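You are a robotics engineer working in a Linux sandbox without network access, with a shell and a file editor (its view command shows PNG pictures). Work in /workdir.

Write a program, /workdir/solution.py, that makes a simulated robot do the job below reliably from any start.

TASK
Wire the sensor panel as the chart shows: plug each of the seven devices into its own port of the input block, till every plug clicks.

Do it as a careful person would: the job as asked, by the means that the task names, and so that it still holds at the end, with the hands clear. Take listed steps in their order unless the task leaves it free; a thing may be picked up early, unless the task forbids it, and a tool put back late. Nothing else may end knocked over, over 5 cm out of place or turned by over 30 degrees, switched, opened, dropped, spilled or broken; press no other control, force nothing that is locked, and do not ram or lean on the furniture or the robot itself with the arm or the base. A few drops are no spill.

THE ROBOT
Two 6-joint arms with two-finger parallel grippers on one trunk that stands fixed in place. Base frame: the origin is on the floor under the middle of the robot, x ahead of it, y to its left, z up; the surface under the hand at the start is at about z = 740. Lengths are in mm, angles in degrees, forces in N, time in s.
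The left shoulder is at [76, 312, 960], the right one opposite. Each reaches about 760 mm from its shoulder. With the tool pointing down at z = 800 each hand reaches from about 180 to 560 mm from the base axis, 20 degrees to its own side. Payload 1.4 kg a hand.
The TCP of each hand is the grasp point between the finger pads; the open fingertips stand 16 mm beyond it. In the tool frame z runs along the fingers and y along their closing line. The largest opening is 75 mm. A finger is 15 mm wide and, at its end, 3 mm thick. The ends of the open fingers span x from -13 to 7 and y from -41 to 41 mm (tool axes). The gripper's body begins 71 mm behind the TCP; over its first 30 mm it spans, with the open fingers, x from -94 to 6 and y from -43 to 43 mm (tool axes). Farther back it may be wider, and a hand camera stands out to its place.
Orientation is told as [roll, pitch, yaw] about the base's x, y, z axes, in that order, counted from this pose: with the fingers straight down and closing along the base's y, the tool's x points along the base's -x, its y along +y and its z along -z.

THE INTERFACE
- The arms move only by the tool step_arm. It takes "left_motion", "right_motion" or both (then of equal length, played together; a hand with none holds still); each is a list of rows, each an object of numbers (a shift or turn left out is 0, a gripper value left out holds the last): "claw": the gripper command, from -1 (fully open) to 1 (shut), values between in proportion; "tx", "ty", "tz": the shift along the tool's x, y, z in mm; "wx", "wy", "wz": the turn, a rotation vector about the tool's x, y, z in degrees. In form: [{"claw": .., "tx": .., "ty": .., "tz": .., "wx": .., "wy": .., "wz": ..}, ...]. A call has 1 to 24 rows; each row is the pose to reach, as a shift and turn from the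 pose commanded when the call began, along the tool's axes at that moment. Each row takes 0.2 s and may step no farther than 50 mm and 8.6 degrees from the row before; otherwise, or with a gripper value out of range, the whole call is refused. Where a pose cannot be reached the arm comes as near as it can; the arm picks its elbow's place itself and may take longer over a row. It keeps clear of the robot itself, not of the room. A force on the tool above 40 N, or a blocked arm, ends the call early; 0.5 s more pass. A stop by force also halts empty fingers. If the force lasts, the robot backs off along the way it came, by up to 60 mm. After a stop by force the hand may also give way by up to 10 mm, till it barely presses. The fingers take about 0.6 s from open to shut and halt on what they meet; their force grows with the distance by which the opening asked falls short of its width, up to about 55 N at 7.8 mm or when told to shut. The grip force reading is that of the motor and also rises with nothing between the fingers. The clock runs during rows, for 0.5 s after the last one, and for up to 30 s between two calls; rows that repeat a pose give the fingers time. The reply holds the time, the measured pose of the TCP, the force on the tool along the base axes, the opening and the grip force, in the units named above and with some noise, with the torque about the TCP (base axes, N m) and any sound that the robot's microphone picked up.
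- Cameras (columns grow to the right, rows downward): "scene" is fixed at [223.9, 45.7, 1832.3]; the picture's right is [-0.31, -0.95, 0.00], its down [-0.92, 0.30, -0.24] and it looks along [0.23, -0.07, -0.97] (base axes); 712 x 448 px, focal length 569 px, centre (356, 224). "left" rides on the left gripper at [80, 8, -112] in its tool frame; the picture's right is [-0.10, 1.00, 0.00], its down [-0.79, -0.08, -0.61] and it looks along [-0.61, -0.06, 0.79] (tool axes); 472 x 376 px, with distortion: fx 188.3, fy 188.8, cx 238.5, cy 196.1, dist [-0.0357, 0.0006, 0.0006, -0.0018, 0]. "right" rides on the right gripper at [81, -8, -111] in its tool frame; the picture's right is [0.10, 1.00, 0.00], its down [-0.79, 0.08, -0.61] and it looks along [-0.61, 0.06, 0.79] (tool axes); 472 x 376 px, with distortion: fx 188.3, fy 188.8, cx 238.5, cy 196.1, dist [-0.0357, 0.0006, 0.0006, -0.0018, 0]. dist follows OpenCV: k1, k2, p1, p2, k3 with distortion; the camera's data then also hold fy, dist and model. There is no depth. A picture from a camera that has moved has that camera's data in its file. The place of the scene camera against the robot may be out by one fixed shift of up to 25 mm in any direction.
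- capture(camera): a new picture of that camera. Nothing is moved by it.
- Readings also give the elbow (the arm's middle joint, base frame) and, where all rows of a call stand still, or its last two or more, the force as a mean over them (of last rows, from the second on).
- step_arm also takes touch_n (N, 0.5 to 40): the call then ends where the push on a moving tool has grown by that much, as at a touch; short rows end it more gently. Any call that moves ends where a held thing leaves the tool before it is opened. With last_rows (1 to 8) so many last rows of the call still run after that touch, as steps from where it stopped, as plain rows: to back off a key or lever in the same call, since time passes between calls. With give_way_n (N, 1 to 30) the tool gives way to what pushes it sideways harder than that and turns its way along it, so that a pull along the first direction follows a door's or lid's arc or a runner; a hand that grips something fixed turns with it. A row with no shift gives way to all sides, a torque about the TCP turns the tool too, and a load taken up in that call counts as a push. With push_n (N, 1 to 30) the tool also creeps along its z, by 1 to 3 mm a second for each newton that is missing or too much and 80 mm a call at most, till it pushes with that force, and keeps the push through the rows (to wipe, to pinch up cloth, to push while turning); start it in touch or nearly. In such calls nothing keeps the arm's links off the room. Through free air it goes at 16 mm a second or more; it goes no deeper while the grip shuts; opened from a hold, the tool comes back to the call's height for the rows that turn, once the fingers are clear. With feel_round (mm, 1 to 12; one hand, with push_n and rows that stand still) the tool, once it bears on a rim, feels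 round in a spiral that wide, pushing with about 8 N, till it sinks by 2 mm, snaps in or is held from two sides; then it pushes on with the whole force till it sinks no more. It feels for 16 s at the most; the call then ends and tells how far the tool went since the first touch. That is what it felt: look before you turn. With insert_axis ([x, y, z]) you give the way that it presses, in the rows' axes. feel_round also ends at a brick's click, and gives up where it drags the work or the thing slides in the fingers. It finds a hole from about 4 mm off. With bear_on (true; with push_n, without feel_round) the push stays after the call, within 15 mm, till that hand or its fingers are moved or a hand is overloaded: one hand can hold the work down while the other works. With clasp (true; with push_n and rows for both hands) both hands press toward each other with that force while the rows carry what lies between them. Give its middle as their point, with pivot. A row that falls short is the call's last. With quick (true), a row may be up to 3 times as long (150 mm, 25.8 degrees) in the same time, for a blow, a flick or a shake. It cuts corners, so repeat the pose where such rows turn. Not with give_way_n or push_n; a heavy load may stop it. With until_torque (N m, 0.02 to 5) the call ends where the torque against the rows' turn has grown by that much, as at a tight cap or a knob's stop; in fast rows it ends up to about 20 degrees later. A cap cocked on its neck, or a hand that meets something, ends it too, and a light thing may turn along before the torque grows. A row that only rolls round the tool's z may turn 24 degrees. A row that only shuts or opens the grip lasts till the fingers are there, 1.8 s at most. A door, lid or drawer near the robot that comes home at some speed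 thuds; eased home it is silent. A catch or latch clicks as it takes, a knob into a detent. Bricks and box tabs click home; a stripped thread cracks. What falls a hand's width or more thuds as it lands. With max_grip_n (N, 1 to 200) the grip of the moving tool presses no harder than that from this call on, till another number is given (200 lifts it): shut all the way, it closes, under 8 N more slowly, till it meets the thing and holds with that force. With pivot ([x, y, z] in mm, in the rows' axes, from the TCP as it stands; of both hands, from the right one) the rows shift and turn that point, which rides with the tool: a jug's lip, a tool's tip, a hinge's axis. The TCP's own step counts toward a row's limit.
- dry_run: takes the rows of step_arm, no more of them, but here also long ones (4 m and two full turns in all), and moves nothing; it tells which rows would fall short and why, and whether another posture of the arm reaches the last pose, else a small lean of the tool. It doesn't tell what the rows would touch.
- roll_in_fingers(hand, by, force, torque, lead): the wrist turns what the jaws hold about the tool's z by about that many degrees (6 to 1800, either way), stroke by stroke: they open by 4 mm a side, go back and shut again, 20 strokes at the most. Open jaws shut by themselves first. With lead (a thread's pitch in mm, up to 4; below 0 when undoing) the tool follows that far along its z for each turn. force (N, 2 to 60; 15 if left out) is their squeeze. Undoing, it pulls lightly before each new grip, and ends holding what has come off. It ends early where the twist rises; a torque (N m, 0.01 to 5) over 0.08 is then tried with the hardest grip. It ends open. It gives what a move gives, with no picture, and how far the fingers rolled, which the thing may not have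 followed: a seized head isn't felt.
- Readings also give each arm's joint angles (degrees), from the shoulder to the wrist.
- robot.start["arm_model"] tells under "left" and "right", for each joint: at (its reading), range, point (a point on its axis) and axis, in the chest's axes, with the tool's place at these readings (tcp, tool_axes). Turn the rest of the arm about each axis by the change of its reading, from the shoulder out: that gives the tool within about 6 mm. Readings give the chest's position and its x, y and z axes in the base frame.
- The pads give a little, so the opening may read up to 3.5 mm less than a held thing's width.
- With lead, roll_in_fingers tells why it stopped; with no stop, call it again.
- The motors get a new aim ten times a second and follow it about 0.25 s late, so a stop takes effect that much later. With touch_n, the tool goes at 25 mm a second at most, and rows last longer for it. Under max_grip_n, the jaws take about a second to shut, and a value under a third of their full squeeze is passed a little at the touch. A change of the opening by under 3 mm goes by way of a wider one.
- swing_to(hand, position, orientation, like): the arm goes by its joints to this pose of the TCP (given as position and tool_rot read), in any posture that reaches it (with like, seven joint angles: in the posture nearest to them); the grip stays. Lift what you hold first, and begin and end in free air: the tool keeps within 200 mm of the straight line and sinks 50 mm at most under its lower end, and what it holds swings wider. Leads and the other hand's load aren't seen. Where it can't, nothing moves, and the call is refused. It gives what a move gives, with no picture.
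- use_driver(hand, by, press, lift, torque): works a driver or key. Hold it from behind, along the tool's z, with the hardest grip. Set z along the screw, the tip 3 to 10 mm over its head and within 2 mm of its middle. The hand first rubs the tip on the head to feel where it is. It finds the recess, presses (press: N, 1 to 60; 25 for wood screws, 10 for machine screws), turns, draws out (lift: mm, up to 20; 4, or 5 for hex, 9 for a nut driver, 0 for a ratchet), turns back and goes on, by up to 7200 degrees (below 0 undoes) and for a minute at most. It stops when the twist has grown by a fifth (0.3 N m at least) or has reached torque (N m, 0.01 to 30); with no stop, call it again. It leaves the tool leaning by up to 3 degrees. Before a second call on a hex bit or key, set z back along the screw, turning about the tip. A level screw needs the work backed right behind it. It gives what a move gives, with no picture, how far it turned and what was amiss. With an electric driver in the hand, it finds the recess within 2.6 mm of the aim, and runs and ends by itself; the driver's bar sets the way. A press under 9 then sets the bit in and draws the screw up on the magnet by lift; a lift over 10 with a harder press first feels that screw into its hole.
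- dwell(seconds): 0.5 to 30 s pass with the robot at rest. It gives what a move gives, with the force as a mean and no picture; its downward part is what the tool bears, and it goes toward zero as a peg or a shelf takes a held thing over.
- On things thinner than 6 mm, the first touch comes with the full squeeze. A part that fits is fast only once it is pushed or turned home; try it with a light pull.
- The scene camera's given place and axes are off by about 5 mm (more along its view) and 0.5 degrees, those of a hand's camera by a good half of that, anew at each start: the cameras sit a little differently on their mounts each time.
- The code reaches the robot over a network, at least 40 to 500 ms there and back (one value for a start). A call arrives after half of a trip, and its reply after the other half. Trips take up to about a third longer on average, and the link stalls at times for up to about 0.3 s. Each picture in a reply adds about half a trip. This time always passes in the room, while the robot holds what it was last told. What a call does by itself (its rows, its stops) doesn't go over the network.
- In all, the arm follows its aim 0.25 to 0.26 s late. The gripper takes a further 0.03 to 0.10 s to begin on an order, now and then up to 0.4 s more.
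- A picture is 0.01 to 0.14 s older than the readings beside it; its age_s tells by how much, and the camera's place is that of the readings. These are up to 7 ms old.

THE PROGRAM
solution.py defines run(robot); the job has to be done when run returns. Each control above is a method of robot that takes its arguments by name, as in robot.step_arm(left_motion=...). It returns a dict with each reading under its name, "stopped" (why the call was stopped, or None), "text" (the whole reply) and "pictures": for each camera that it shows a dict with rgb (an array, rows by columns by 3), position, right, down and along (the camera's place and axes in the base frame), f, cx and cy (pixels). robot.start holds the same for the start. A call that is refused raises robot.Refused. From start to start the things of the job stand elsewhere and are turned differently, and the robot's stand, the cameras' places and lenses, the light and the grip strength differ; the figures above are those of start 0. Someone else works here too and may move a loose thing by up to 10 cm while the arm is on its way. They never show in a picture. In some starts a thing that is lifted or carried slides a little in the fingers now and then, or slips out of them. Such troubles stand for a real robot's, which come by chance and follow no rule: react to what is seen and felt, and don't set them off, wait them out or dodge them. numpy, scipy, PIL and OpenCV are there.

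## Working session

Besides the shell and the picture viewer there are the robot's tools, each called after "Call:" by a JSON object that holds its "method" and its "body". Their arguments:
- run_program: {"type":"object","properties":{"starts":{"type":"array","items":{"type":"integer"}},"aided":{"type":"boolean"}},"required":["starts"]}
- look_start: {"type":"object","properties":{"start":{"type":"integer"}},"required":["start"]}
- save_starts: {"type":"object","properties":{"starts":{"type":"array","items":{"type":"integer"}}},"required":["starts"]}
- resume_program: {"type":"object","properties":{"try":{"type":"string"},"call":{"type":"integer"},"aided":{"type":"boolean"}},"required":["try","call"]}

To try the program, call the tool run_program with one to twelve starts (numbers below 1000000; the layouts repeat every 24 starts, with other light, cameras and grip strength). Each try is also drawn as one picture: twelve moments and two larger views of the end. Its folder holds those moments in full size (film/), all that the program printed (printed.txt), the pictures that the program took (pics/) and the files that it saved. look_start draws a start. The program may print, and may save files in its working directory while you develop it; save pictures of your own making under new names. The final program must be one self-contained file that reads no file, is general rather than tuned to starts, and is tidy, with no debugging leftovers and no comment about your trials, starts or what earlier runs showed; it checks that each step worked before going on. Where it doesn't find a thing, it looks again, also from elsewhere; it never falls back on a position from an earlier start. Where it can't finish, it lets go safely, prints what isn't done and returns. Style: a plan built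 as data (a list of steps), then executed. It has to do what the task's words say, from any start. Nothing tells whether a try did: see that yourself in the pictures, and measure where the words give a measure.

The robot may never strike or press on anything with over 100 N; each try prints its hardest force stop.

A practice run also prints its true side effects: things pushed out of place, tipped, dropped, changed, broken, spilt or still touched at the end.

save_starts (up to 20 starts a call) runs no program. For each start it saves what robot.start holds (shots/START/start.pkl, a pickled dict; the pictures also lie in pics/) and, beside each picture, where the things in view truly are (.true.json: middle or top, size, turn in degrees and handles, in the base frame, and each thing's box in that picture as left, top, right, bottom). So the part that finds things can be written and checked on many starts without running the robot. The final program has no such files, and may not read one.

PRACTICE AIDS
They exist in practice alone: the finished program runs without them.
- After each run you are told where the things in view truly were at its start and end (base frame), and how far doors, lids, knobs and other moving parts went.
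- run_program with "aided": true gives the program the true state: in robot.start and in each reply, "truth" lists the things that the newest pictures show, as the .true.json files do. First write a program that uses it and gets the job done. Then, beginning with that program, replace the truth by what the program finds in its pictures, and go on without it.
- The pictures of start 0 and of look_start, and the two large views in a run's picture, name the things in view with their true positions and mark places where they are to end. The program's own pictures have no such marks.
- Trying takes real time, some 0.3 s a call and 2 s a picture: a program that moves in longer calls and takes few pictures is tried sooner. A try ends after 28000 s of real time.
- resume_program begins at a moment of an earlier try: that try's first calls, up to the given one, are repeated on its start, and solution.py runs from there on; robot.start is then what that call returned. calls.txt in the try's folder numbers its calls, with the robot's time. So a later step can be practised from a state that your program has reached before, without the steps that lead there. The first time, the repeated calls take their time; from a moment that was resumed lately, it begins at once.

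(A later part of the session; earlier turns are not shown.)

```bash
cd /workdir; cat src/i_planning.py
```

```text
# ---------------------------------------------------------------- choosing grips and ways

OPEN_GAP, NARROW_GAP, HOLD_GAP, RELEASE_GAP, GRIP_BACK = 32.0, 24.0, 14.0, 28.0, 33.0
ABOVE_PLUG, ABOVE_SOCKET = 45.0, 22.0
LAID_RADIUS, HANG_RADIUS, HANG_HEIGHT = 182.0, 250.0, 345.0      # of a lead's free end about the socket of its other end


@dataclass
class Grip:
    plug: Plug              # for a grip on the cable: a plug in line with the cable at that place
    back: float             # how far behind the plug's tip the pads are
    tool: np.ndarray
    gap: float = OPEN_GAP
    cost: float = 0.0
    way: object = None #DEV


def moved(plug, T):
    return Plug(plug.colour, placed(T, plug.tip), T[:3, :3] @ plug.axis, plug.score)


def laden_balls(held):
    backs = np.arange(5, PLUG_LENGTH, 8)
    return np.vstack([hand_balls(HOLD_GAP), np.c_[held.at(backs), plug_radius(backs) - 3]])


def grip_on(plug, back, lean, roll, skew, gap):
    """`lean` lies between fingers and plug, with the camera on the nose's side; `roll` is about the plug, `skew` across it."""
    closing = rot(plug.axis, roll) @ unit(np.cross(plug.axis, UP))
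    over = np.cross(closing, plug.axis)
    c, s = math.cos(math.radians(lean)), math.sin(math.radians(lean))
    R = rot(over, skew) @ np.stack([s * plug.axis + c * over, closing, c * plug.axis - s * over], 1)
    fingertips = hand_balls(gap)[hand_balls(gap)[:, 2] > 12, :3]
    lowest = plug.at(back)[2] + ((fingertips - PAD) @ R[2]).min()
    return Grip(plug, back, pose(R, plug.at(back) + np.clip(-lowest, -2.5, 2.5) * over - R @ PAD), gap)


def socket_grips(plug):
    """Grips that leave the hand clear of the panel when the plug points down."""
    ideal = float(np.clip(59 + 0.6 * rise_of(plug.axis), 48, 62))
    for lean, roll, skew, gap in grid([ideal, min(ideal + 4, 63), ideal - 4], [0, -8, 8, -16, 16], [0, -10, 10, -20, 20, -28, 28], [OPEN_GAP, NARROW_GAP]):
        if gap == OPEN_GAP or abs(skew) <= 10:
            grip = grip_on(plug, GRIP_BACK, lean, roll, skew, gap)
            grip.cost = ((lean - ideal) / 6) ** 2 + (roll / 10) ** 2 + (skew / 14) ** 2 + 2 * (gap < OPEN_GAP)
            grip.way = np.array([lean, roll, skew, gap]).round() #DEV
            yield grip


def moving_grips(plug, cable):
    """Grips from above, on the plug or on the cable behind it, that are good for putting the plug elsewhere."""
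    places = [(plug, GRIP_BACK, OPEN_GAP, 0), (plug, GRIP_BACK, NARROW_GAP, 2)]
    for i in range(2, min(len(cable) - 2, 20), 3):
        back, axis = PLUG_LENGTH + CABLE_STEP * i, unit(cable[i - 2] - cable[i + 2])
        places += [(Plug(plug.colour, cable[i] + back * axis, axis), back, NARROW_GAP, 4 + i / 2)] * bool(abs(axis[2]) < 0.85)
    for thing, back, gap, cost in places:
        for slope, roll, skew in grid([65, 85, 105, 125], [0, -18, 18], [0, -22, 22]):
            grip = grip_on(thing, back, slope + rise_of(thing.axis), roll, skew, gap)
            grip.cost = cost + ((slope - 85) / 30) ** 2 + (roll / 15) ** 2 + (skew / 14) ** 2
            grip.way = np.array([slope, roll, skew, gap, back]).round() #DEV
            yield grip


def best_grip(arm, bench, grips, limit):
    """The cheapest of these grips that the arm reaches and that costs less than the limit, or None."""
    grips, best = [grip for grip in grips if grip.cost < limit], None
    for gap in {grip.gap for grip in grips}:
        some = [grip for grip in grips if grip.gap == gap]
        costs = np.max([bench.crowding([shifted(grip.tool, height * UP) for grip in some], hand_balls(opening), [5, 6, 4])
                        for height, opening in ((0, gap), (0, HOLD_GAP + 4), (20, gap))], 0)
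        for grip, cost in zip(some, costs):
            grip.cost += cost + 6 * sum(math.exp(-np.hypot(*np.divide(apart(T, grip.tool), [12, 20])) ** 2) for T in bench.failed_grips)
    for grip in sorted(grips, key=lambda grip: grip.cost)[:70]:
        if grip.cost > limit:
            break
        q = arm.joints_for(grip.tool, arm.rest)
        if q is not None:
            grip.cost += (max(60 - q[2], 0) / 12) ** 2
            if grip.cost < limit and arm.joints_for(shifted(grip.tool, ABOVE_PLUG * UP), q) is not None:
                best, limit = grip, grip.cost
    return best


def resting_places(arm, bench, colour, socket=None):
    """Places on the table from which a plug is easy to take, cheapest first; `socket` holds the lead's other end."""
    if socket is None:
        x, y, pointing = grid(np.arange(-170, 120, 32), np.arange(230, 400, 33), [225, 255, 285]).T
        centres, costs = np.c_[x, arm.sign * y, 0 * x], ((pointing - 270) / 60) ** 2
    else:
        bearing = np.arange(55, 156, 5.0)
        centres, pointing, costs = SOCKETS[socket] + LAID_RADIUS * heading(arm.sign * bearing), bearing + 27, ((bearing - 100) / 30) ** 2
    centres[:, 2], axes = REST_HEIGHT, heading(arm.sign * pointing)
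    plugs = [Plug(colour, centre + GRIP_BACK * axis, axis) for centre, axis in zip(centres, axes)]
    spine = centres[:, None] + np.array([-20, 0, 25, 50])[:, None] * axes[:, None]
    for spare, weight in ((bench.lookup(bench.from_edge, spine) - 10, 12), (bench.movable.query(spine)[0] - 12, 12), (bench.bendable.query(spine)[0], 3)):
        costs = costs + weight * np.maximum(1 - spare.min(1) / 30, 0) ** 2
    ways = [[grip_on(plug, GRIP_BACK, 63, 0, skew, OPEN_GAP).tool for plug in plugs] for skew in (0, -18, 18)]
    costs = costs + np.min([bench.crowding(poses, hand_balls(OPEN_GAP), [12, 16, 4]) + 1.5 * (i > 0) for i, poses in enumerate(ways)], 0)
    places = []
    for index in np.argsort(costs)[:80]:
        q = arm.joints_for(ways[0][index], arm.rest)
        if q is not None:
            places.append((costs[index] + (max(65 - q[2], 0) / 12) ** 2, plugs[index]))
    return sorted(places, key=lambda place: place[0])


def lay_down_pose(arm, bench, held, socket=None):
    """The tool's pose that puts the held plug on a resting place, or None."""
    now = moved(held, arm.tool())
    lean, back = max(63.0, math.degrees(math.atan2(held.axis[0], held.axis[2]))), (held.tip - PAD) @ held.axis
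    places = resting_places(arm, bench, held.colour, socket)
    for cost, plug in sorted(places, key=lambda place: place[0] + np.linalg.norm(place[1].tip - now.tip) / 100):
        for height, slope in itertools.product((2, 10, 20, 35), (lean, 85)):
            T = shifted(grip_on(plug, back, slope, 0, 0, OPEN_GAP).tool, height * UP)
            if bench.room([T], hand_balls(OPEN_GAP))[0, 0] > 2 and arm.joints_for(T, arm.rest) is not None:
                note('lay down', plug.at(33).round(), round(bearing_of(plug.axis)), height, round(slope), round(cost, 1)) #DEV
                return T
    return None


def hang_pose(arm, bench, held, socket):
    """The tool's pose that lets the lead's free end dangle beyond its resting place, or None."""
    for cost, plug in resting_places(arm, bench, held.colour, socket)[:3]:
        over = SOCKETS[socket] + HANG_RADIUS * unit((plug.at(GRIP_BACK) - SOCKETS[socket]) * [1, 1, 0])
        for give in (0, -15, -30, -45, -60):
            R = upright(held, -10 * arm.sign, over, give)[:3, :3]
            tail = over * [1, 1, 0] + [-25 + 0.3 * give, 0, HANG_HEIGHT]
            T = pose(R, tail - R @ held.at(PLUG_LENGTH))
            q = arm.joints_for(T, arm.rest, margin=12.0)
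            if q is not None and arm.joints_for(shifted(T, -75 * UP), q, margin=8.0) is not None:
                note('hang for', plug.at(33).round(), round(cost, 1), 'give', give, q.round()) #DEV
                return T
    return None


def upright(held, yaw, tip, give=0.0):
    """The tool's pose that points the held plug down at `tip`; `give` lowers the camera's side by so many degrees."""
    R = tool_axes(yaw, 60)
    R = rot(R[:, 1], -give) @ Rotation.align_vectors([-UP], [R @ held.axis])[0].as_matrix() @ R
    return pose(R, tip - R @ held.tip)


def backed_off(T, yaw):
    return shifted(T, 15 * UP - 35 * heading(yaw))


def best_yaws(arm, bench, held, socket):
    """The directions from which the hand can push the held plug into the socket, cheapest first."""
    seat, choices = standing(socket).tip, []
    for yaw in np.arange(-110, 111, 5.0):
        hover, pushed = upright(held, yaw, SOCKETS[socket] + ABOVE_SOCKET * UP), upright(held, yaw, seat, give=3)
        q = arm.joints_for(pushed, arm.rest, margin=5.0)
        if q is not None and arm.joints_for(hover, q) is not None:
            leaving = [upright(held, yaw, seat), backed_off(upright(held, yaw, seat), yaw)]
            cost = bench.crowding([hover, pushed], hand_balls(HOLD_GAP), [9, 9, 14]).sum()
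            cost += bench.crowding(leaving, hand_balls(RELEASE_GAP), [6, 6, 8]).max()
            choices.append((cost + ((yaw + 20 * arm.sign) / 60) ** 2, yaw))
    note('yaws', [(int(y), round(c, 1)) for c, y in sorted(choices)[:6]]) #DEV
    return [yaw for _, yaw in sorted(choices)]


def route(arm, bench, goal, balls, strain=None):
    """Joint waypoints to the goal: straight, or by way of a place over each end. `strain` prices the pull on a cable."""
    def leg(A, B):
        poses = glide(A, B, 22, 10)
        cost = bench.crowding(poses, balls, [14, 12, 16]) + (0 if strain is None else np.array([strain(T) for T in poses]))
        return apart(A, B)[0] / 60 + cost.sum()

    def ways_out(T):
        back = unit(np.cross(UP, T[:3, 1]))
        places = [shifted(T, height * UP + aside) for height in (0, 40, 85, 130, 175) if T[2, 3] + height < 290 or not height
                  for aside in (np.zeros(3), 60 * back, [-70, 0, 0], [-140, 0, 0])]
        return [(leg(T, place), place) for place in places if arm.joints_for(place, arm.rest) is not None] or [(0, T)]

    def walk(stops):
        path = [arm.q]
        for A, B in zip(stops, stops[1:]):
            part = arm.straight(A, B, path[-1])
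            if part is None:
                return None
            path += part
        return path[1:]

    start = arm.tool()
    best_cost, best = leg(start, goal), walk([start, goal])
    if best and best_cost < apart(start, goal)[0] / 60 + 1.5:
        return best
    best_cost = best_cost if best else math.inf
    pairs = [(a + b, apart(A, B)[0] / 60, A, B) for (a, A), (b, B) in itertools.product(ways_out(start), ways_out(goal))]
    for ends, length, A, B in sorted(pairs, key=lambda pair: pair[0] + pair[1])[:150]:
        if ends + length > best_cost:
            break
        cost = ends + leg(A, B)
        path = walk([start, A, B, goal]) if cost < best_cost - 0.3 else None
        if path:
            best_cost, best = cost, path
    note('route cost', round(best_cost, 1), 'length', round(apart(start, goal)[0] / 60, 1)) #DEV
    return best
```

```bash
cd /workdir; cat src/j_actions.py; cat dev/devtools.py build.py
```

```text
# ---------------------------------------------------------------- the job

class Setback(Exception):
    """An attempt has failed; the step starts again from what the pictures show."""


# Places to look from, for the left hand (the right one mirrors them): yaw, tilt, position.
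REST = (0, 0, (-200, 440, 230))
FIRST_VIEWS = [(45, -5, (-40, 140, 200)), (90, -20, (10, 130, 170)), (0, 10, (-40, 80, 150)), (-40, 40, (-40, 170, 130)),
               (20, 0, (-80, 100, 220)), (60, -10, (0, 60, 210))]
SURVEY = [(-10, 25, (-110, 260, 185)), (70, -20, (-120, 260, 185)), (95, -20, (50, 260, 185)), (-60, 15, (10, 290, 185))]
ARCH_VIEWS = [(-15, 35, (-140, 140, 205))]


def link(links, a, others):
    """The best evidence that a cable joins this plug or socket to one of the others."""
    return max([0.0] + [links.get(pair, 0.0) for b in others for pair in ((a, b), (b, a))])


def free_end(socket, plugs, links):
    """Of these plugs the one, if any, whose cable leads to the socket."""
    tail = standing(socket).at(PLUG_LENGTH)
    ties = {plug: link(links, plug, [socket]) - 0.7 * link(links, plug, plugs) + 0.3 * plug.score - cdist([tail], plug.cable).min() / 300
            for plug in plugs if np.linalg.norm(plug.at(PLUG_LENGTH) - tail) < CABLE_LENGTH}
    note('ties', [(p.at(33).round(), round(t, 2)) for p, t in ties.items()]) #DEV
    return [plug for plug in ties if ties[plug] == max(ties.values()) and ties[plug] > -0.25]


def free_leads(plugs, links, sockets):
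    """Those of the plugs whose lead has no end in a socket; those whose other end is in sight, if there are any."""
    plugs = [plug for plug in plugs if link(links, plug, sockets) <= max(0.3, link(links, plug, plugs))]
    return [plug for plug in plugs if link(links, plug, plugs) > 0.2] or plugs


def station(arm, yaw, tilt, position):
    return pose(tool_axes(arm.sign * yaw, tilt), np.multiply(position, [1, arm.sign, 1]))


class Job:

    def __init__(self, robot):
        self.arms = {side: Arm(robot, side) for side in ('left', 'right')}
        self.bench = Bench()
        self.views = []

    # ---- getting about

    def look(self, arm):
        return arm.look(self.bench.plugged)

    def go(self, arm, goal, gap=None, held=None, strain=None, speed=1.0):
        """Takes the hand round the obstacles to the goal. Tells whether it got there."""
        balls = laden_balls(held) if held else hand_balls(max(gap or 0, 2 * round(arm.gap / 2)))
        path = route(arm, self.bench, goal, balls, strain)
        return path is not None and not arm.follow(path, gap, speed)['cut']

    def settle(self, arm, goal, point, allowed, tries=3):
        """Creeps up to the goal, until a point of the tool is off by less than `allowed` (along x, y and z of the tool's heading)."""
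        across = unit(goal[:3, 1] * [1, 1, 0])
        for left in range(tries, -1, -1):
            off = np.array([np.cross(across, UP), across, UP]) @ (placed(arm.tool(), point) - placed(goal, point))
            note('settle', off) #DEV
            if (np.abs(off) < allowed).all() or not left:
                return off
            arm.line(goal, speed=0.3)

    def rest(self, side):
        arm = self.arms[side]
        goal = station(arm, *REST)
        if apart(arm.tool(), goal)[0] > 80:
            self.bench.arrange()
            if not self.go(arm, goal):
                arm.follow([arm.joints_for(goal, arm.rest)])
        return apart(arm.tool(), goal)[0] < 100

    def find_panel(self, side):
        """Learns where the panel is for this arm, and where the fingers are for its camera."""
        arm, views = self.arms[side], []
        for place in FIRST_VIEWS:
            q = arm.joints_for(station(arm, *place), arm.rest)
            if q is None:
                continue
            arm.follow([q], MAX_GAP)
            if not arm.sightings:
                view = arm.snapshot()
                T, share, _ = find_panel(view, TABLE_Z)
                note('first lock', share, inv(T @ inv(view.told))[:3, 3]) #DEV
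                if share < 0.6:
                    continue
                panel = view.told @ inv(T)
                turn = math.degrees(math.atan2(panel[1, 0], panel[0, 0]))
                arm.base = inv(pose(rot(UP, turn), [*panel[:2, 3], TABLE_Z]))
            views.append(self.look(arm))
            if len(arm.sightings) >= 4:
                break
        self.bench.note_table([view for view in views if view.locked])
        return len(arm.sightings) >= 2 and arm.find_fingers(views)

    def survey(self, arm, colours, places):
        """Looks over this arm's side of the table. Gives the loose plugs, and for each the evidence of where its cable ends."""
        bench = self.bench
        bench.arrange()
        if apart(arm.tool(), station(arm, *places[-1]))[0] < apart(arm.tool(), station(arm, *places[0]))[0]:
            places = places[::-1]
        self.views = []
        for place in places:
            if self.go(arm, station(arm, *place), 0.0):
                self.views.append(self.look(arm))
        bench.note_table(self.views)
        area = Bench.CELLS[bench.top & (arm.sign * Bench.CELLS[..., 1] > -40)][:, :2]
        bench.loose[arm.sign], links = [], {}
        for colour in colours:
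            plugs = find_plugs(self.views, colour, area, [standing(socket) for socket in bench.plugged])
            sockets = [socket for socket in bench.plugged if colour_of(socket) == colour and not any(socket in pair for pair in bench.arches)]
            ends, names = plugs + [standing(socket) for socket in sockets], plugs + sockets
            for name, plug in zip(names, ends):
                endings, loose_end = trace_cable(self.views, plug, ends)
                links.update({(name, names[number]): evidence for number, (evidence, _) in endings.items()})
                plug.cable = max(endings.values(), key=lambda ending: ending[0], default=loose_end)[1]
            bench.loose[arm.sign] += plugs
        number = {plug: i for i, plug in enumerate(bench.loose[arm.sign])} #DEV
        note('survey', [(i, p.colour[0], round(p.score, 2), *p.at(33).round().astype(int), round(bearing_of(p.axis)), round(rise_of(p.axis))) for p, i in number.items()], {(number.get(a, a), number.get(b, b)): round(float(v), 2) for (a, b), v in links.items()}) #DEV
        keep_scene(self, arm) #DEV
        return bench.loose[arm.sign], links

    # ---- handling a plug

    def choose(self, arm, plugs):
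        """A plug and a grip on it: one for a socket if there is any, else one to move the plug. Far leads go first."""
        for for_socket in (True, False):
            choices = []
            for plug in plugs:
                self.bench.arrange(but=plug)
                grip = best_grip(arm, self.bench, *((socket_grips(plug), 12) if for_socket else (moving_grips(plug, plug.cable), 40)))
                choices += [(grip.cost - 5 * plug.score - plug.tip[0] / 30, plug, grip)] if grip else []
            note('choices', for_socket, [(p.at(33)[:2].round(), g.way, round(g.cost, 1)) for _, p, g in choices]) #DEV
            if choices:
                note('chosen', min(choices, key=lambda choice: choice[0])[2].way) #DEV
                return *min(choices, key=lambda choice: choice[0])[1:], for_socket
        raise Setback('no plug can be taken')

    def refit(self, arm, plug, grip, earlier_views):
        """Looks at the plug again, and gives the grip as it has to be now."""
        view = self.look(arm)
        if earlier_views:
            seen = fit_plug(earlier_views + [view] * 3, plug, 2.5, 6)
        else:
            seen = slide_plug(view, plug, unit([plug.axis, np.cross(plug.axis, UP)]), [3.0, 3.0], turn=6.0)
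        note('refit', seen.at(30) - plug.at(30), round(bearing_of(seen.axis) - bearing_of(plug.axis)), round(rise_of(seen.axis)), round(seen.score, 2), round(plug_score([view], seen), 2)) #DEV
        if plug_score([view], seen) < 0.2:
            if grip.plug is plug:
                raise Setback('the plug is not where it was')
            return grip
        R = Rotation.align_vectors([seen.axis], [plug.axis])[0].as_matrix()
        change = pose(R, seen.tip - R @ plug.tip) if grip.plug is plug else np.eye(4)
        plug.tip, plug.axis = seen.tip, seen.axis
        return replace(grip, tool=change @ grip.tool)

    def pick(self, arm, plug, grip):
        """Takes the plug and lifts it. Gives its pose in the tool's frame."""
        bench = self.bench
        bench.arrange()
        bench.failed_grips.append(grip.tool)
        if not self.go(arm, shifted(grip.tool, ABOVE_PLUG * UP), grip.gap):
            raise Setback('the way to the plug is blocked')
        grip = self.refit(arm, plug, grip, self.views)
        arm.line(shifted(grip.tool, 14 * UP), speed=0.4)
        grip = self.refit(arm, plug, grip, [])
        self.settle(arm, shifted(grip.tool, 12 * UP), PAD, [2.5, 2.5, 6], 2)
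        for deeper in (2, 7, 14):
            arm.line(shifted(grip.tool, -deeper * UP), speed=0.2, free=False)
            if arm.tool()[2, 3] < grip.tool[2, 3] + 1.5:
                break
        view = self.look(arm)
        note('at grip, tool off', arm.tool()[:3, 3] - grip.tool[:3, 3]) #DEV
        if arm.tool()[2, 3] > grip.tool[2, 3] + 6.5:
            raise Setback('a finger stands on something')
        lying = slide_plug(view, grip.plug, unit([plug.axis, np.cross(plug.axis, UP)]), [2.0, 2.0])
        lying = moved(lying if lying.score > 0.2 and grip.plug is plug else grip.plug, inv(arm.tool()))
        axis = unit(lying.axis * [1, 0, 1])
        held = Plug(plug.colour, lying.at(grip.back) * [1, 0, 1] + grip.back * axis, axis)
        note('held back', round((held.tip - PAD) @ axis, 1), 'deep', round(np.cross(axis, held.tip - PAD)[1], 1), 'side', lying.at(grip.back)[1].round(1), 'lean', round(math.degrees(math.atan2(axis[0], axis[2])))) #DEV
        truth('lying', arm, held) #DEV
        arm.grip(0)
        arm.line(shifted(arm.tool(), 30 * UP), speed=0.5)
        if grip.plug is plug:
            held = self.check_hold(arm, held)
        elif arm.gap < 1.5:
            raise Setback('the cable is not in the fingers')
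        bench.failed_grips.pop()
        bench.lift(plug)
        return held

    def check_hold(self, arm, held):
        """Looks how far the plug has slid along its axis; fails if it is not in the fingers."""
        view = self.look(arm)
        T = view.T @ inv(arm.mount)
        seen = moved(slide_plug(view, moved(held, T), (T[:3, :3] @ held.axis)[None], [5.0]), inv(T))
        note('hold gap', arm.gap, 'slide', round((seen.tip - held.tip) @ held.axis, 1), 'score', round(seen.score, 2), 'tip', seen.tip) #DEV
        truth('hold', arm, seen) #DEV
        if not 10 < arm.gap < 18.5:
            raise Setback('the plug is not in the fingers')
        return seen if seen.score > 0.25 else held

    def lay_out(self, arm, held, socket):
        """Lets the lead's free end dangle, and sets it down where the way to the socket will leave it easy to take."""
        watch('picked', self, arm) #DEV
        goal = hang_pose(arm, self.bench, held, socket)
        if goal is not None and self.go(arm, goal, held=held):
            watch('hung', self, arm) #DEV
            arm.line(shifted(goal, -75 * UP), speed=0.2)
            watch('sunk', self, arm) #DEV

    def insert(self, arm, held, socket, strain):
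        """Carries the held plug to the socket and pushes it home."""
        bench, mouth = self.bench, SOCKETS[socket]
        for yaw in best_yaws(arm, bench, held, socket)[:3]:
            if self.go(arm, upright(held, yaw, mouth + ABOVE_SOCKET * UP), held=held, strain=strain, speed=0.6):
                break
        else:
            raise Setback('the way to the socket is blocked')

        watch('hover', self, arm) #DEV

        def tip():
            return rot(UP, -yaw) @ (placed(arm.tool(), held.tip) - mouth)
        for ahead in (-2.5, -6, 1, -2.5, -9, 4):
            held = self.check_hold(arm, held)
            goal = upright(held, yaw, mouth + ahead * heading(yaw))
            arm.line(shifted(goal, 6 * UP), speed=0.3)
            self.look(arm)
            self.settle(arm, shifted(goal, 6 * UP), held.tip, [1.8, 1.0, 4])
            note('before', socket, 'yaw', yaw, 'ahead', ahead, 'tip', tip()) #DEV
            truth('before', arm, held, True) #DEV
            arm.clicked = False
            arm.line(shifted(goal, -12 * UP), speed=0.08, free=False)
            self.look(arm)
            note('lowered tip', tip(), 'axis', rot(UP, -yaw) @ arm.tool()[:3, :3] @ held.axis) #DEV
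            truth('lowered', arm, held) #DEV
            if np.hypot(*tip()[:2]) < (10 if tip()[2] < -3 else 4) and self.push_home(arm, held, yaw):
                break
            arm.line(shifted(arm.tool(), (14 - tip()[2]) * UP), speed=0.3, free=False)
        else:
            raise Setback('the plug does not click')
        bench.plugged.append(socket)
        arm.grip(RELEASE_GAP)
        arm.line(backed_off(arm.tool(), yaw), speed=0.5)

    def push_home(self, arm, held, yaw):
        """Pushes till the plug clicks, harder and rocking if need be. Tells whether it then stands a light pull."""
        start = placed(arm.tool(), held.tip)
        home = upright(held, yaw, start - 5 * UP)
        rocking = [upright(held, yaw + turn, start - 5 * UP, give) for turn, give in ((0, -5), (6, 0), (0, 3), (-6, 0), (0, -3))]
        for force, poses in ((18, [home]), (27, [home]), (27, rocking)):
            if not arm.clicked:
                reply = arm.ease_through([arm.leaning(T, held.tip, -force * UP) for T in poses], 8 if len(poses) == 1 else 4)
                note('pressed', force, len(poses), 'F', reply[arm.side + '_ft_force'], 'tip', placed(arm.tool(), held.tip) - start, arm.clicked) #DEV
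                truth('pressed', arm, held, True) #DEV
                if reply['cut']:
                    break
        arm.relax()
        pushed = arm.tool()
        arm.ease_through([arm.leaning(pushed, held.tip, 7 * UP)], 4)
        rise = arm.tool()[2, 3] - pushed[2, 3]
        note('pulled, rise', round(rise, 1)) #DEV
        arm.relax()
        return rise < 8 and arm.clicked

    def lay_down(self, arm, held, socket, strain):
        """Puts the held plug on the table; `socket` holds the lead's other end, if any does."""
        goal = lay_down_pose(arm, self.bench, held, socket)
        if goal is not None and self.go(arm, shifted(goal, 25 * UP), held=held, strain=strain, speed=0.6):
            arm.line(goal, speed=0.3, free=False)

    def let_go(self, arm):
        arm.grip(OPEN_GAP)
        arm.line(shifted(arm.tool(), 45 * UP), speed=0.5)

    def plug_in(self, socket, mate):
        """Plugs a lead into the socket: the one that hangs from the socket `mate` if that is plugged, else a free one."""
        side = 'left' if SOCKETS[socket][1] > 0 else 'right'
        arm, bench, colour = self.arms[side], self.bench, colour_of(socket)
        tethered = mate in bench.plugged
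        if socket in PORTS and not tethered: return False #DEV
        colours = {colour_of(device) for device, port in WIRING if SOCKETS[device][1] * arm.sign > 0 and port not in bench.plugged}
        self.rest('left' if side == 'right' else 'right')
        for attempt in range(5):
            held = None

            def strain(T):
                span = np.linalg.norm(placed(T, held.at(PLUG_LENGTH)) - standing(mate).at(PLUG_LENGTH))
                return (max(span - TETHER + 30, 0) / 10) ** 2 if tethered else 0.0
            try:
                plugs, links = self.survey(arm, sorted(colours), SURVEY + ARCH_VIEWS * tethered)
                wanted = [plug for plug in plugs if plug.colour == colour]
                wanted = free_end(mate, wanted, links) if tethered else free_leads(wanted, links, bench.plugged)
                plug, grip, for_socket = self.choose(arm, wanted)
                held = self.pick(arm, plug, grip)
                if not for_socket:
                    raise Setback('the plug lies awkwardly')
                if not tethered:
                    self.lay_out(arm, held, socket)
                self.insert(arm, held, socket, strain)
                if tethered:
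                    bench.arches[mate, socket] = arch(standing(mate), standing(socket))
                return True
            except Setback as setback:
                note('SETBACK', socket, setback) #DEV
                if held is not None and arm.gap > 1.5:
                    self.lay_down(arm, held, mate if tethered else None, strain)
                self.let_go(arm)
        return False


def make_plan():
    plan = [(step, side) for step in (Job.rest,) for side in ('left', 'right')]
    plan += [(step, side) for side in ('left', 'right') for step in (Job.find_panel, Job.rest)]
    for device, port in WIRING:
        plan += [(Job.plug_in, device, port), (Job.plug_in, port, device)]
    return plan + [(Job.rest, side) for side in ('left', 'right')]


def run(robot):
    job = Job(robot)
    for step, *arguments in make_plan():
        note('=== STEP', step.__name__, arguments) #DEV
        if not step(job, *arguments):
            print('Not done:', step.__name__, *arguments)
            if step is Job.find_panel:
                return


import pickle as _pickle, time as _time, traceback as _traceback
np.set_printoptions(precision=1, suppress=True, linewidth=250, legacy='1.25')
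_DEV = {'calls': 0, 't': 0, 'trace': None}


def note(*a):
    if _DEV['trace'] is None:
        _DEV['trace'] = open('trace.txt', 'w')
    text = ' '.join(np.array2string(x, precision=2 if np.abs(x).max() <= 1 else 1) if isinstance(x, np.ndarray) else str(x) for x in a).replace('array', '')
    print(f"#{_DEV['calls']} t{_DEV['t']:.0f} c{_time.process_time():.0f}", text, file=_DEV['trace'], flush=True)


def _dump(item):
    with open('views.pkl', 'ab') as f:
        _pickle.dump(item, f)


def keep(arm, view):
    view.call = _DEV['calls']
    _dump(('view', dict(call=view.call, side=arm.side, rgb=view.rgb.astype(np.uint8), T=view.T, focus=view.focus, centre=view.centre, dist=view.distortion,
                        state={k: v for k, v in vars(arm).items() if k not in ('robot', 'chain', 'sightings')}, gap=arm.gap, mount=arm.mount, locked=view.locked, level=view.table_level, base=arm.base, told=view.told, q=arm.q)))


def keep_scene(job, arm):
    b = job.bench
    _dump(('scene', dict(call=_DEV['calls'], side=arm.side, views=[v.call for v in job.views], plugs=[(p.colour, p.tip, p.axis, p.score) for p in b.loose[arm.sign]],
                         cables=[p.cable for p in b.loose[arm.sign]], plugged=list(b.plugged), arches=dict(b.arches), top=b.top, bare=b.seen_bare,
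                         arm={k: v for k, v in vars(arm).items() if k not in ('robot', 'chain')}, chain=vars(arm.chain))))


class _Spy:
    def __init__(self, robot):
        self._robot, self.start, self.Refused = robot, robot.start, robot.Refused

    def __getattr__(self, name):
        def call(**kw):
            r = getattr(self._robot, name)(**kw)
            _DEV['calls'] += 1
            _DEV['last'] = r
            _DEV['t'] = r.get('t', _DEV['t'])
            if name != 'capture':
                side = 'left' if 'left_motion' in kw or kw.get('hand') == 'left' else 'right'
                extra = [l for l in r['text'].split('\n') if not l.startswith(('left_', 'right_', 'chest', 't:', 'left joints', 'right joints', 'stops so far'))]
                options = {k: v for k, v in kw.items() if 'motion' not in k and k not in ('insert_axis', 'like', 'position', 'orientation')}
                if extra or options:
                    note('  call', name, side, 'F', r[side + '_ft_force'], 'gap', r[side + '_finger_gap'], options or '', [e[:150] for e in extra])
            return r
        return call


_run = run


def run(robot):
    try:
        _run(_Spy(robot))
    except Exception:
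        note(_traceback.format_exc())
        raise


def restore(robot, run, call):
    """Job state as it was at about this call of an earlier run."""
    import glob
    f, scenes, views = open(glob.glob(f'/workdir/runs/{run}/views.pkl')[0], 'rb'), [], []
    while True:
        try:
            kind, d = _pickle.load(f)
        except Exception:
            break
        if d['call'] <= call and kind != 'move':
            (scenes if kind == 'scene' else views).append(d)
    job = Job.__new__(Job)
    job.arms, job.bench, job.views = {}, Bench(), []
    for sc in scenes:
        arm = Arm.__new__(Arm)
        vars(arm).update(sc['arm'])
        arm.chain = Chain.__new__(Chain)
        vars(arm.chain).update(sc['chain'])
        for v in views:
            if v['side'] == arm.side and 'state' in v:
                vars(arm).update(v['state'])
        arm.robot, arm.aim, arm.aim_is_sure = robot, None, False
        arm.take(robot.start)
        job.arms[arm.side] = arm
        b = job.bench
        b.plugged, b.arches, b.seen_bare = list(sc['plugged']), dict(sc['arches']), sc['bare']
        b.loose[arm.sign] = [Plug(*p, c) for p, c in zip(sc['plugs'], sc['cables'])]
    job.bench.note_table([])
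    job.bench.arrange()
    _DEV['calls'] = call
    return job


def true_plug(arm, near):
    """The true plug nearest to this point of the panel frame."""
    near = placed(inv(arm.base), near)
    plugs = [t for t in _DEV['last'].get('truth', []) if t['name'].endswith('plug')]
    if not plugs:
        return None
    t = min(plugs, key=lambda t: np.linalg.norm(near - t['centre']))
    return t['centre'], 'tilt', t['tilt'], 'yaw', t['yaw'], t['foot_top_z']


cv2.setNumThreads(1)


def truth(name, arm, held, picture=False):
    if 'truth' not in arm.robot.start:
        return
    if picture:
        keep_quiet = arm.robot.capture(camera=arm.side)
    mine = moved(held, arm.tool())
    near = placed(inv(arm.base), mine.at(26.5))
    plugs = [t for t in _DEV['last'].get('truth', []) if t['name'].endswith('plug')]
    if plugs:
        t = min(plugs, key=lambda t: np.linalg.norm(near - t['centre']))
        note('TRUTH', repr((name, arm.side, mine.at(26.5).round(1).tolist(), mine.axis.round(3).tolist(), arm.tool()[:3, 1].round(3).tolist(), t['centre'], t['tilt'], t['yaw'], t['foot_top_z'])))


def watch(name, job, arm):
    if 'truth' not in arm.robot.start or job.bench.plugged and job.bench.plugged[-1] in DEVICES:
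        return
    r = arm.robot.capture(camera='scene')
    now = [(*placed(arm.base, t['centre']).round().astype(int).tolist(), int(t['yaw']), int(t['tilt'])) for t in r['truth'] if t['name'].endswith('plug')]
    old = _DEV.get('plugs', [])
    note('WATCH', name, [p for p in now if not old or min(np.linalg.norm(np.subtract(p[:3], o[:3])) for o in old) > 6])
    _DEV['plugs'] = now
import glob,sys,re
src=''.join(open(f).read() for f in sorted(glob.glob('/workdir/src/*.py')))
if 'final' in sys.argv:
    src=''.join(l for l in src.splitlines(True) if not l.rstrip().endswith('#DEV'))
else:
    src+=open('/workdir/dev/devtools.py').read()
    for a in sys.argv[1:]:
        src+='\n'+(open(a).read() if a.endswith('.py') else a)+'\n'
compile(src,'solution.py','exec')
open('/workdir/solution.py','w').write(src)
print(len(src.splitlines()),'lines')
```

```bash
cd /workdir; ls runs/ runs/019* runs/019*/* | head -80; cat dev/sum.py dev/lay.py dev/tru.py dev/show.py dev/prof.py
```

```text
runs/019_start1/calls.txt
runs/019_start1/film.png
runs/019_start1/printed.txt
runs/019_start1/solution.py
runs/019_start1/trace.txt
runs/019_start1/views.pkl
runs/019_start4/calls.txt
runs/019_start4/film.png
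runs/019_start4/printed.txt
runs/019_start4/solution.py
runs/019_start4/trace.txt
runs/019_start4/views.pkl
runs/019_start5/calls.txt
runs/019_start5/film.png
runs/019_start5/printed.txt
runs/019_start5/solution.py
runs/019_start5/trace.txt
runs/019_start5/views.pkl
runs/019_start6/calls.txt
runs/019_start6/film.png
runs/019_start6/printed.txt
runs/019_start6/solution.py
runs/019_start6/trace.txt
runs/019_start6/views.pkl
runs/019_start7/calls.txt
runs/019_start7/film.png
runs/019_start7/printed.txt
runs/019_start7/solution.py
runs/019_start7/trace.txt
runs/019_start7/views.pkl
runs/019_start8/calls.txt
runs/019_start8/film.png
runs/019_start8/printed.txt
runs/019_start8/solution.py
runs/019_start8/trace.txt
runs/019_start8/views.pkl

runs/:
003_start23
004_start16
005_start15
005_start16
006_start16
007_start16
008_start16
009_start0
009_start1
009_start13
009_start14
009_start21
009_start3
009_start4
009_start5
010_start16
010_start5
011_start16
012_start16
012_start3
013_start16
014_start16
014_start5
015_start16
016_start16
016_start3
016_start5
017_start15
017_start16
018_start0
018_start1
018_start2
018_start3
019_start1
019_start4
019_start5
019_start6
019_start7
019_start8

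runs/019_start1:
calls.txt
# sum.py RUNPREFIX : one line per attempt
import sys,re,glob
def nums(s): return [float(x) for x in re.findall(r'-?\d+\.?\d*(?:e-?\d+)?',s)]
for d in sorted(glob.glob(f'/workdir/runs/{sys.argv[1]}*')):
    print('==',d.split('/')[-1]); line=''; step=''; last=None; rep=0
    def flush(end):
        global line,last,rep
        out=f'{step} {line}{end}'
        if not line and out==last: return
        last=out; print(out); line=''
    for l in open(d+'/trace.txt'):
        m=re.match(r'#(\d+) t\d+ c\d+ +(.*)',l)
        if not m: continue
        c,t=m.groups()
        if t.startswith('=== STEP'):
            if line: flush('OK')
            step=re.findall(r"'([^']*)'",t); step=step[0] if step else ''
        elif t.startswith('SETBACK'): flush('!! '+t[8+len(step)+1:])
        elif t.startswith('chosen'): line+='g'+re.sub(r'[\s.]+',' ',t[6:]).replace('[ ','[').replace(' ]',']')+' '
        elif t.startswith('at grip'): line+=f'#{c} z{nums(t)[-1]:.0f} '
        elif t.startswith('held back'): n=nums(t); line+=f'b{n[0]:.0f} d{n[1]:.0f} s{n[2]:.0f} l{n[3]:.0f} '
        elif t.startswith('hold gap'):
            n=nums(t)
            if line.count('h')<2: line+=f'h{n[0]:.0f}/{n[1]:.0f}/{n[2]:.2f} '
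        elif t.startswith('before'): y=nums(t[t.index('yaw'):]); line+=(f'y{y[0]:.0f} #{c}' if '(' not in line else '')
        elif t.startswith('lowered'): n=nums(t); line+=f'({n[0]:.0f},{n[1]:.0f},{n[2]:.0f})'
        elif t.startswith('pressed'): line+='C' if t.endswith('True') else 'p'
        elif t.startswith('pulled'): line+=f'^{nums(t)[0]:.0f} '
    if line: flush('OK')
import sys,re,glob
for d in sorted(glob.glob(f'/workdir/runs/{sys.argv[1]}*')):
    print('==',d.split('/')[-1]); out=''; want=False
    for l in open(d+'/trace.txt'):
        m=re.match(r'#(\d+) t\d+ c\d+ +(.*)',l)
        if not m: continue
        c,t=m.groups(); t=re.sub(r'\s+',' ',t).replace('[ ','[')
        if t.startswith('=== STEP plug_in'):
            a,b=re.findall(r"'([^']*)'",t); dev=a in ('NETWORK','SUPPLY','BIN A','BIN B','BIN C','NEST','VACUUM'); want=not dev
            if dev: out=a+' '
        elif t.startswith('choices True [(') and not want and dev: ch=t[13:150]
        elif t.startswith('hang'): out+=f'#{c} '+t[9:t.rindex('[')]
        elif t.startswith('survey') and want:
            want=False; print(out,'->',re.sub(r"\(\d+, '(.)', 0\.(\d)\d?, ",r'(\1',t[7:]).replace(', ',',')[:170])
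exec(open('/workdir/dev/new.py').read())
import re
def rows(run):
    views,scenes=load(run); o=inv(next(iter(scenes.values()))['arm']['base'])[:3,3]
    O=np.array([round((o[0]-25)/50)*50+25.3, round((o[1]+15)/50)*50-15,740]); step=''
    for l in open(f'/workdir/runs/{run}/trace.txt'):
        if '=== STEP plug_in' in l: step=re.findall(r"'([^']*)'",l)[0]
        if 'TRUTH' in l:
            c=int(l.split()[0][1:]); name,side,mine,axis,ty,centre,tilt,yaw,ft=eval(l[l.index('TRUTH')+6:])
            mine,axis,ty=map(np.array,(mine,axis,ty)); e=np.array(centre)-O-mine; deep=np.cross(ty,axis)*-1
            yield dict(c=c,step=step,name=name,e=np.array([e@deep,e@ty,e@axis]),tilt=tilt,mytilt=math.degrees(math.acos(axis[2])),centre=np.array(centre)-O,mine=mine,axis=axis,ty=ty,deep=deep,yaw=yaw)
if __name__=='__main__':
  for run in sys.argv[1].split(','):
    line=''; n=0
    for r in rows(run):
        if r['name']=='lying':
            if n>1: print(line)
            line=f"{run[-2:]} {r['step']} #{r['c']}"; n=0
        if r['name']=='before' : n+=2
        if n<=2 and r['name'] in ('lying','hold','before','lowered'):
            line+=f" {r['name'][:2]}[{r['e'][0]:.0f},{r['e'][1]:.0f},{r['e'][2]:.0f}|{r['tilt']-r['mytilt']:.0f}]".replace('-0','0')
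    if n>1: print(line)
# show.py run scale cols call...   (call may be sN for the survey ending at N)
exec(open('/workdir/dev/new.py').read())
run,s,cols=sys.argv[1],float(sys.argv[2]),int(sys.argv[3])
views,scenes=load(run); ims=[]
for a in sys.argv[4:]:
    sc=scenes[int(a[1:])] if a[0]=='s' else None
    for c in (sc['views'] if sc else [int(a)]):
        v=mkview(views[c]); im=bgr(v,s)
        if im.mean()<70: im=np.clip(im*(70/im.mean()),0,255).astype(np.uint8)
        if sc:
            for i,p in enumerate(sc['plugs']):
                draw_plug(im,v,Plug(*p),s); cv2.putText(im,str(i),tuple((v.project(p[1]+8*p[2])*s).astype(int).tolist()),0,0.45,(255,255,255),1)
            for P in sc['cables']: draw_path(im,v,P,s)
            for P in sc['arches'].values(): draw_path(im,v,P[::2],s,(255,255,0))
        im=im[:int(300*s)]
        cv2.putText(im,str(c),(4,16),0,0.55,(0,255,255),2); ims.append(im)
cv2.imwrite('/workdir/tmp/a.png',tile(ims,cols))
exec(open('/workdir/dev/new.py').read())
import cProfile,pstats
def keep_scene(*a): pass
def scene_state(views,scenes,c):
    sc=scenes[c]; arm=mkarm(sc); b=Bench(); b.plugged=list(sc['plugged']); b.arches=dict(sc['arches']); b.seen_bare=sc['bare']; b.note_table([])
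    b.loose[arm.sign]=[Plug(*p,cb) for p,cb in zip(sc['plugs'],sc['cables'])]; b.arrange()
    return arm,b,[mkview(views[k]) for k in sc['views']]
if __name__=='__main__':
    views,scenes=load('018_start3'); arm,b,V=scene_state(views,scenes,[c for c in sorted(scenes) if c>184][0])
    def work():
        t=time.process_time()
        def lap(n):
            nonlocal t; print(n,round(time.process_time()-t,2)); t=time.process_time()
        area=Bench.CELLS[b.top&(arm.sign*Bench.CELLS[...,1]>-40)][:,:2]
        P=find_plugs(V,'yellow',area); lap('find %d'%len(P))
        for p in P: p.cable=trace_cable(V,p,P)[1][1]
        lap('trace'); b.loose[arm.sign]=P
        job=Job.__new__(Job); job.bench=b
        plug,grip,_=job.choose(arm,P); lap('choose')
        b.arrange()
        for pl in SURVEY[:2]: route(arm,b,station(arm,*pl),hand_balls(0)); lap('route survey')
        path=route(arm,b,shifted(grip.tool,45*UP),hand_balls(32)); lap('route pick')
        held=moved(plug,inv(grip.tool)); arm.q=path[-1]; b.lift(plug)
        T=hang_pose(arm,b,held,'BIN A'); lap('hang')
        path=route(arm,b,T,laden_balls(held)); lap('route hang'); arm.q=path[-1]
        y=best_yaws(arm,b,held,'BIN A'); lap('yaws')
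        route(arm,b,upright(held,y[0],SOCKETS['BIN A']+22*UP),laden_balls(held)); lap('route socket')
        v=V[0]; F=PANEL.track(v,v.T,[5,4,3,2,2],(1.2,.005)); lap('track'); arm.learn(F[0],F[2]); lap('learn')
    pr=cProfile.Profile(); pr.runcall(work); pstats.Stats(pr).sort_stats('tottime').print_stats(14)
```

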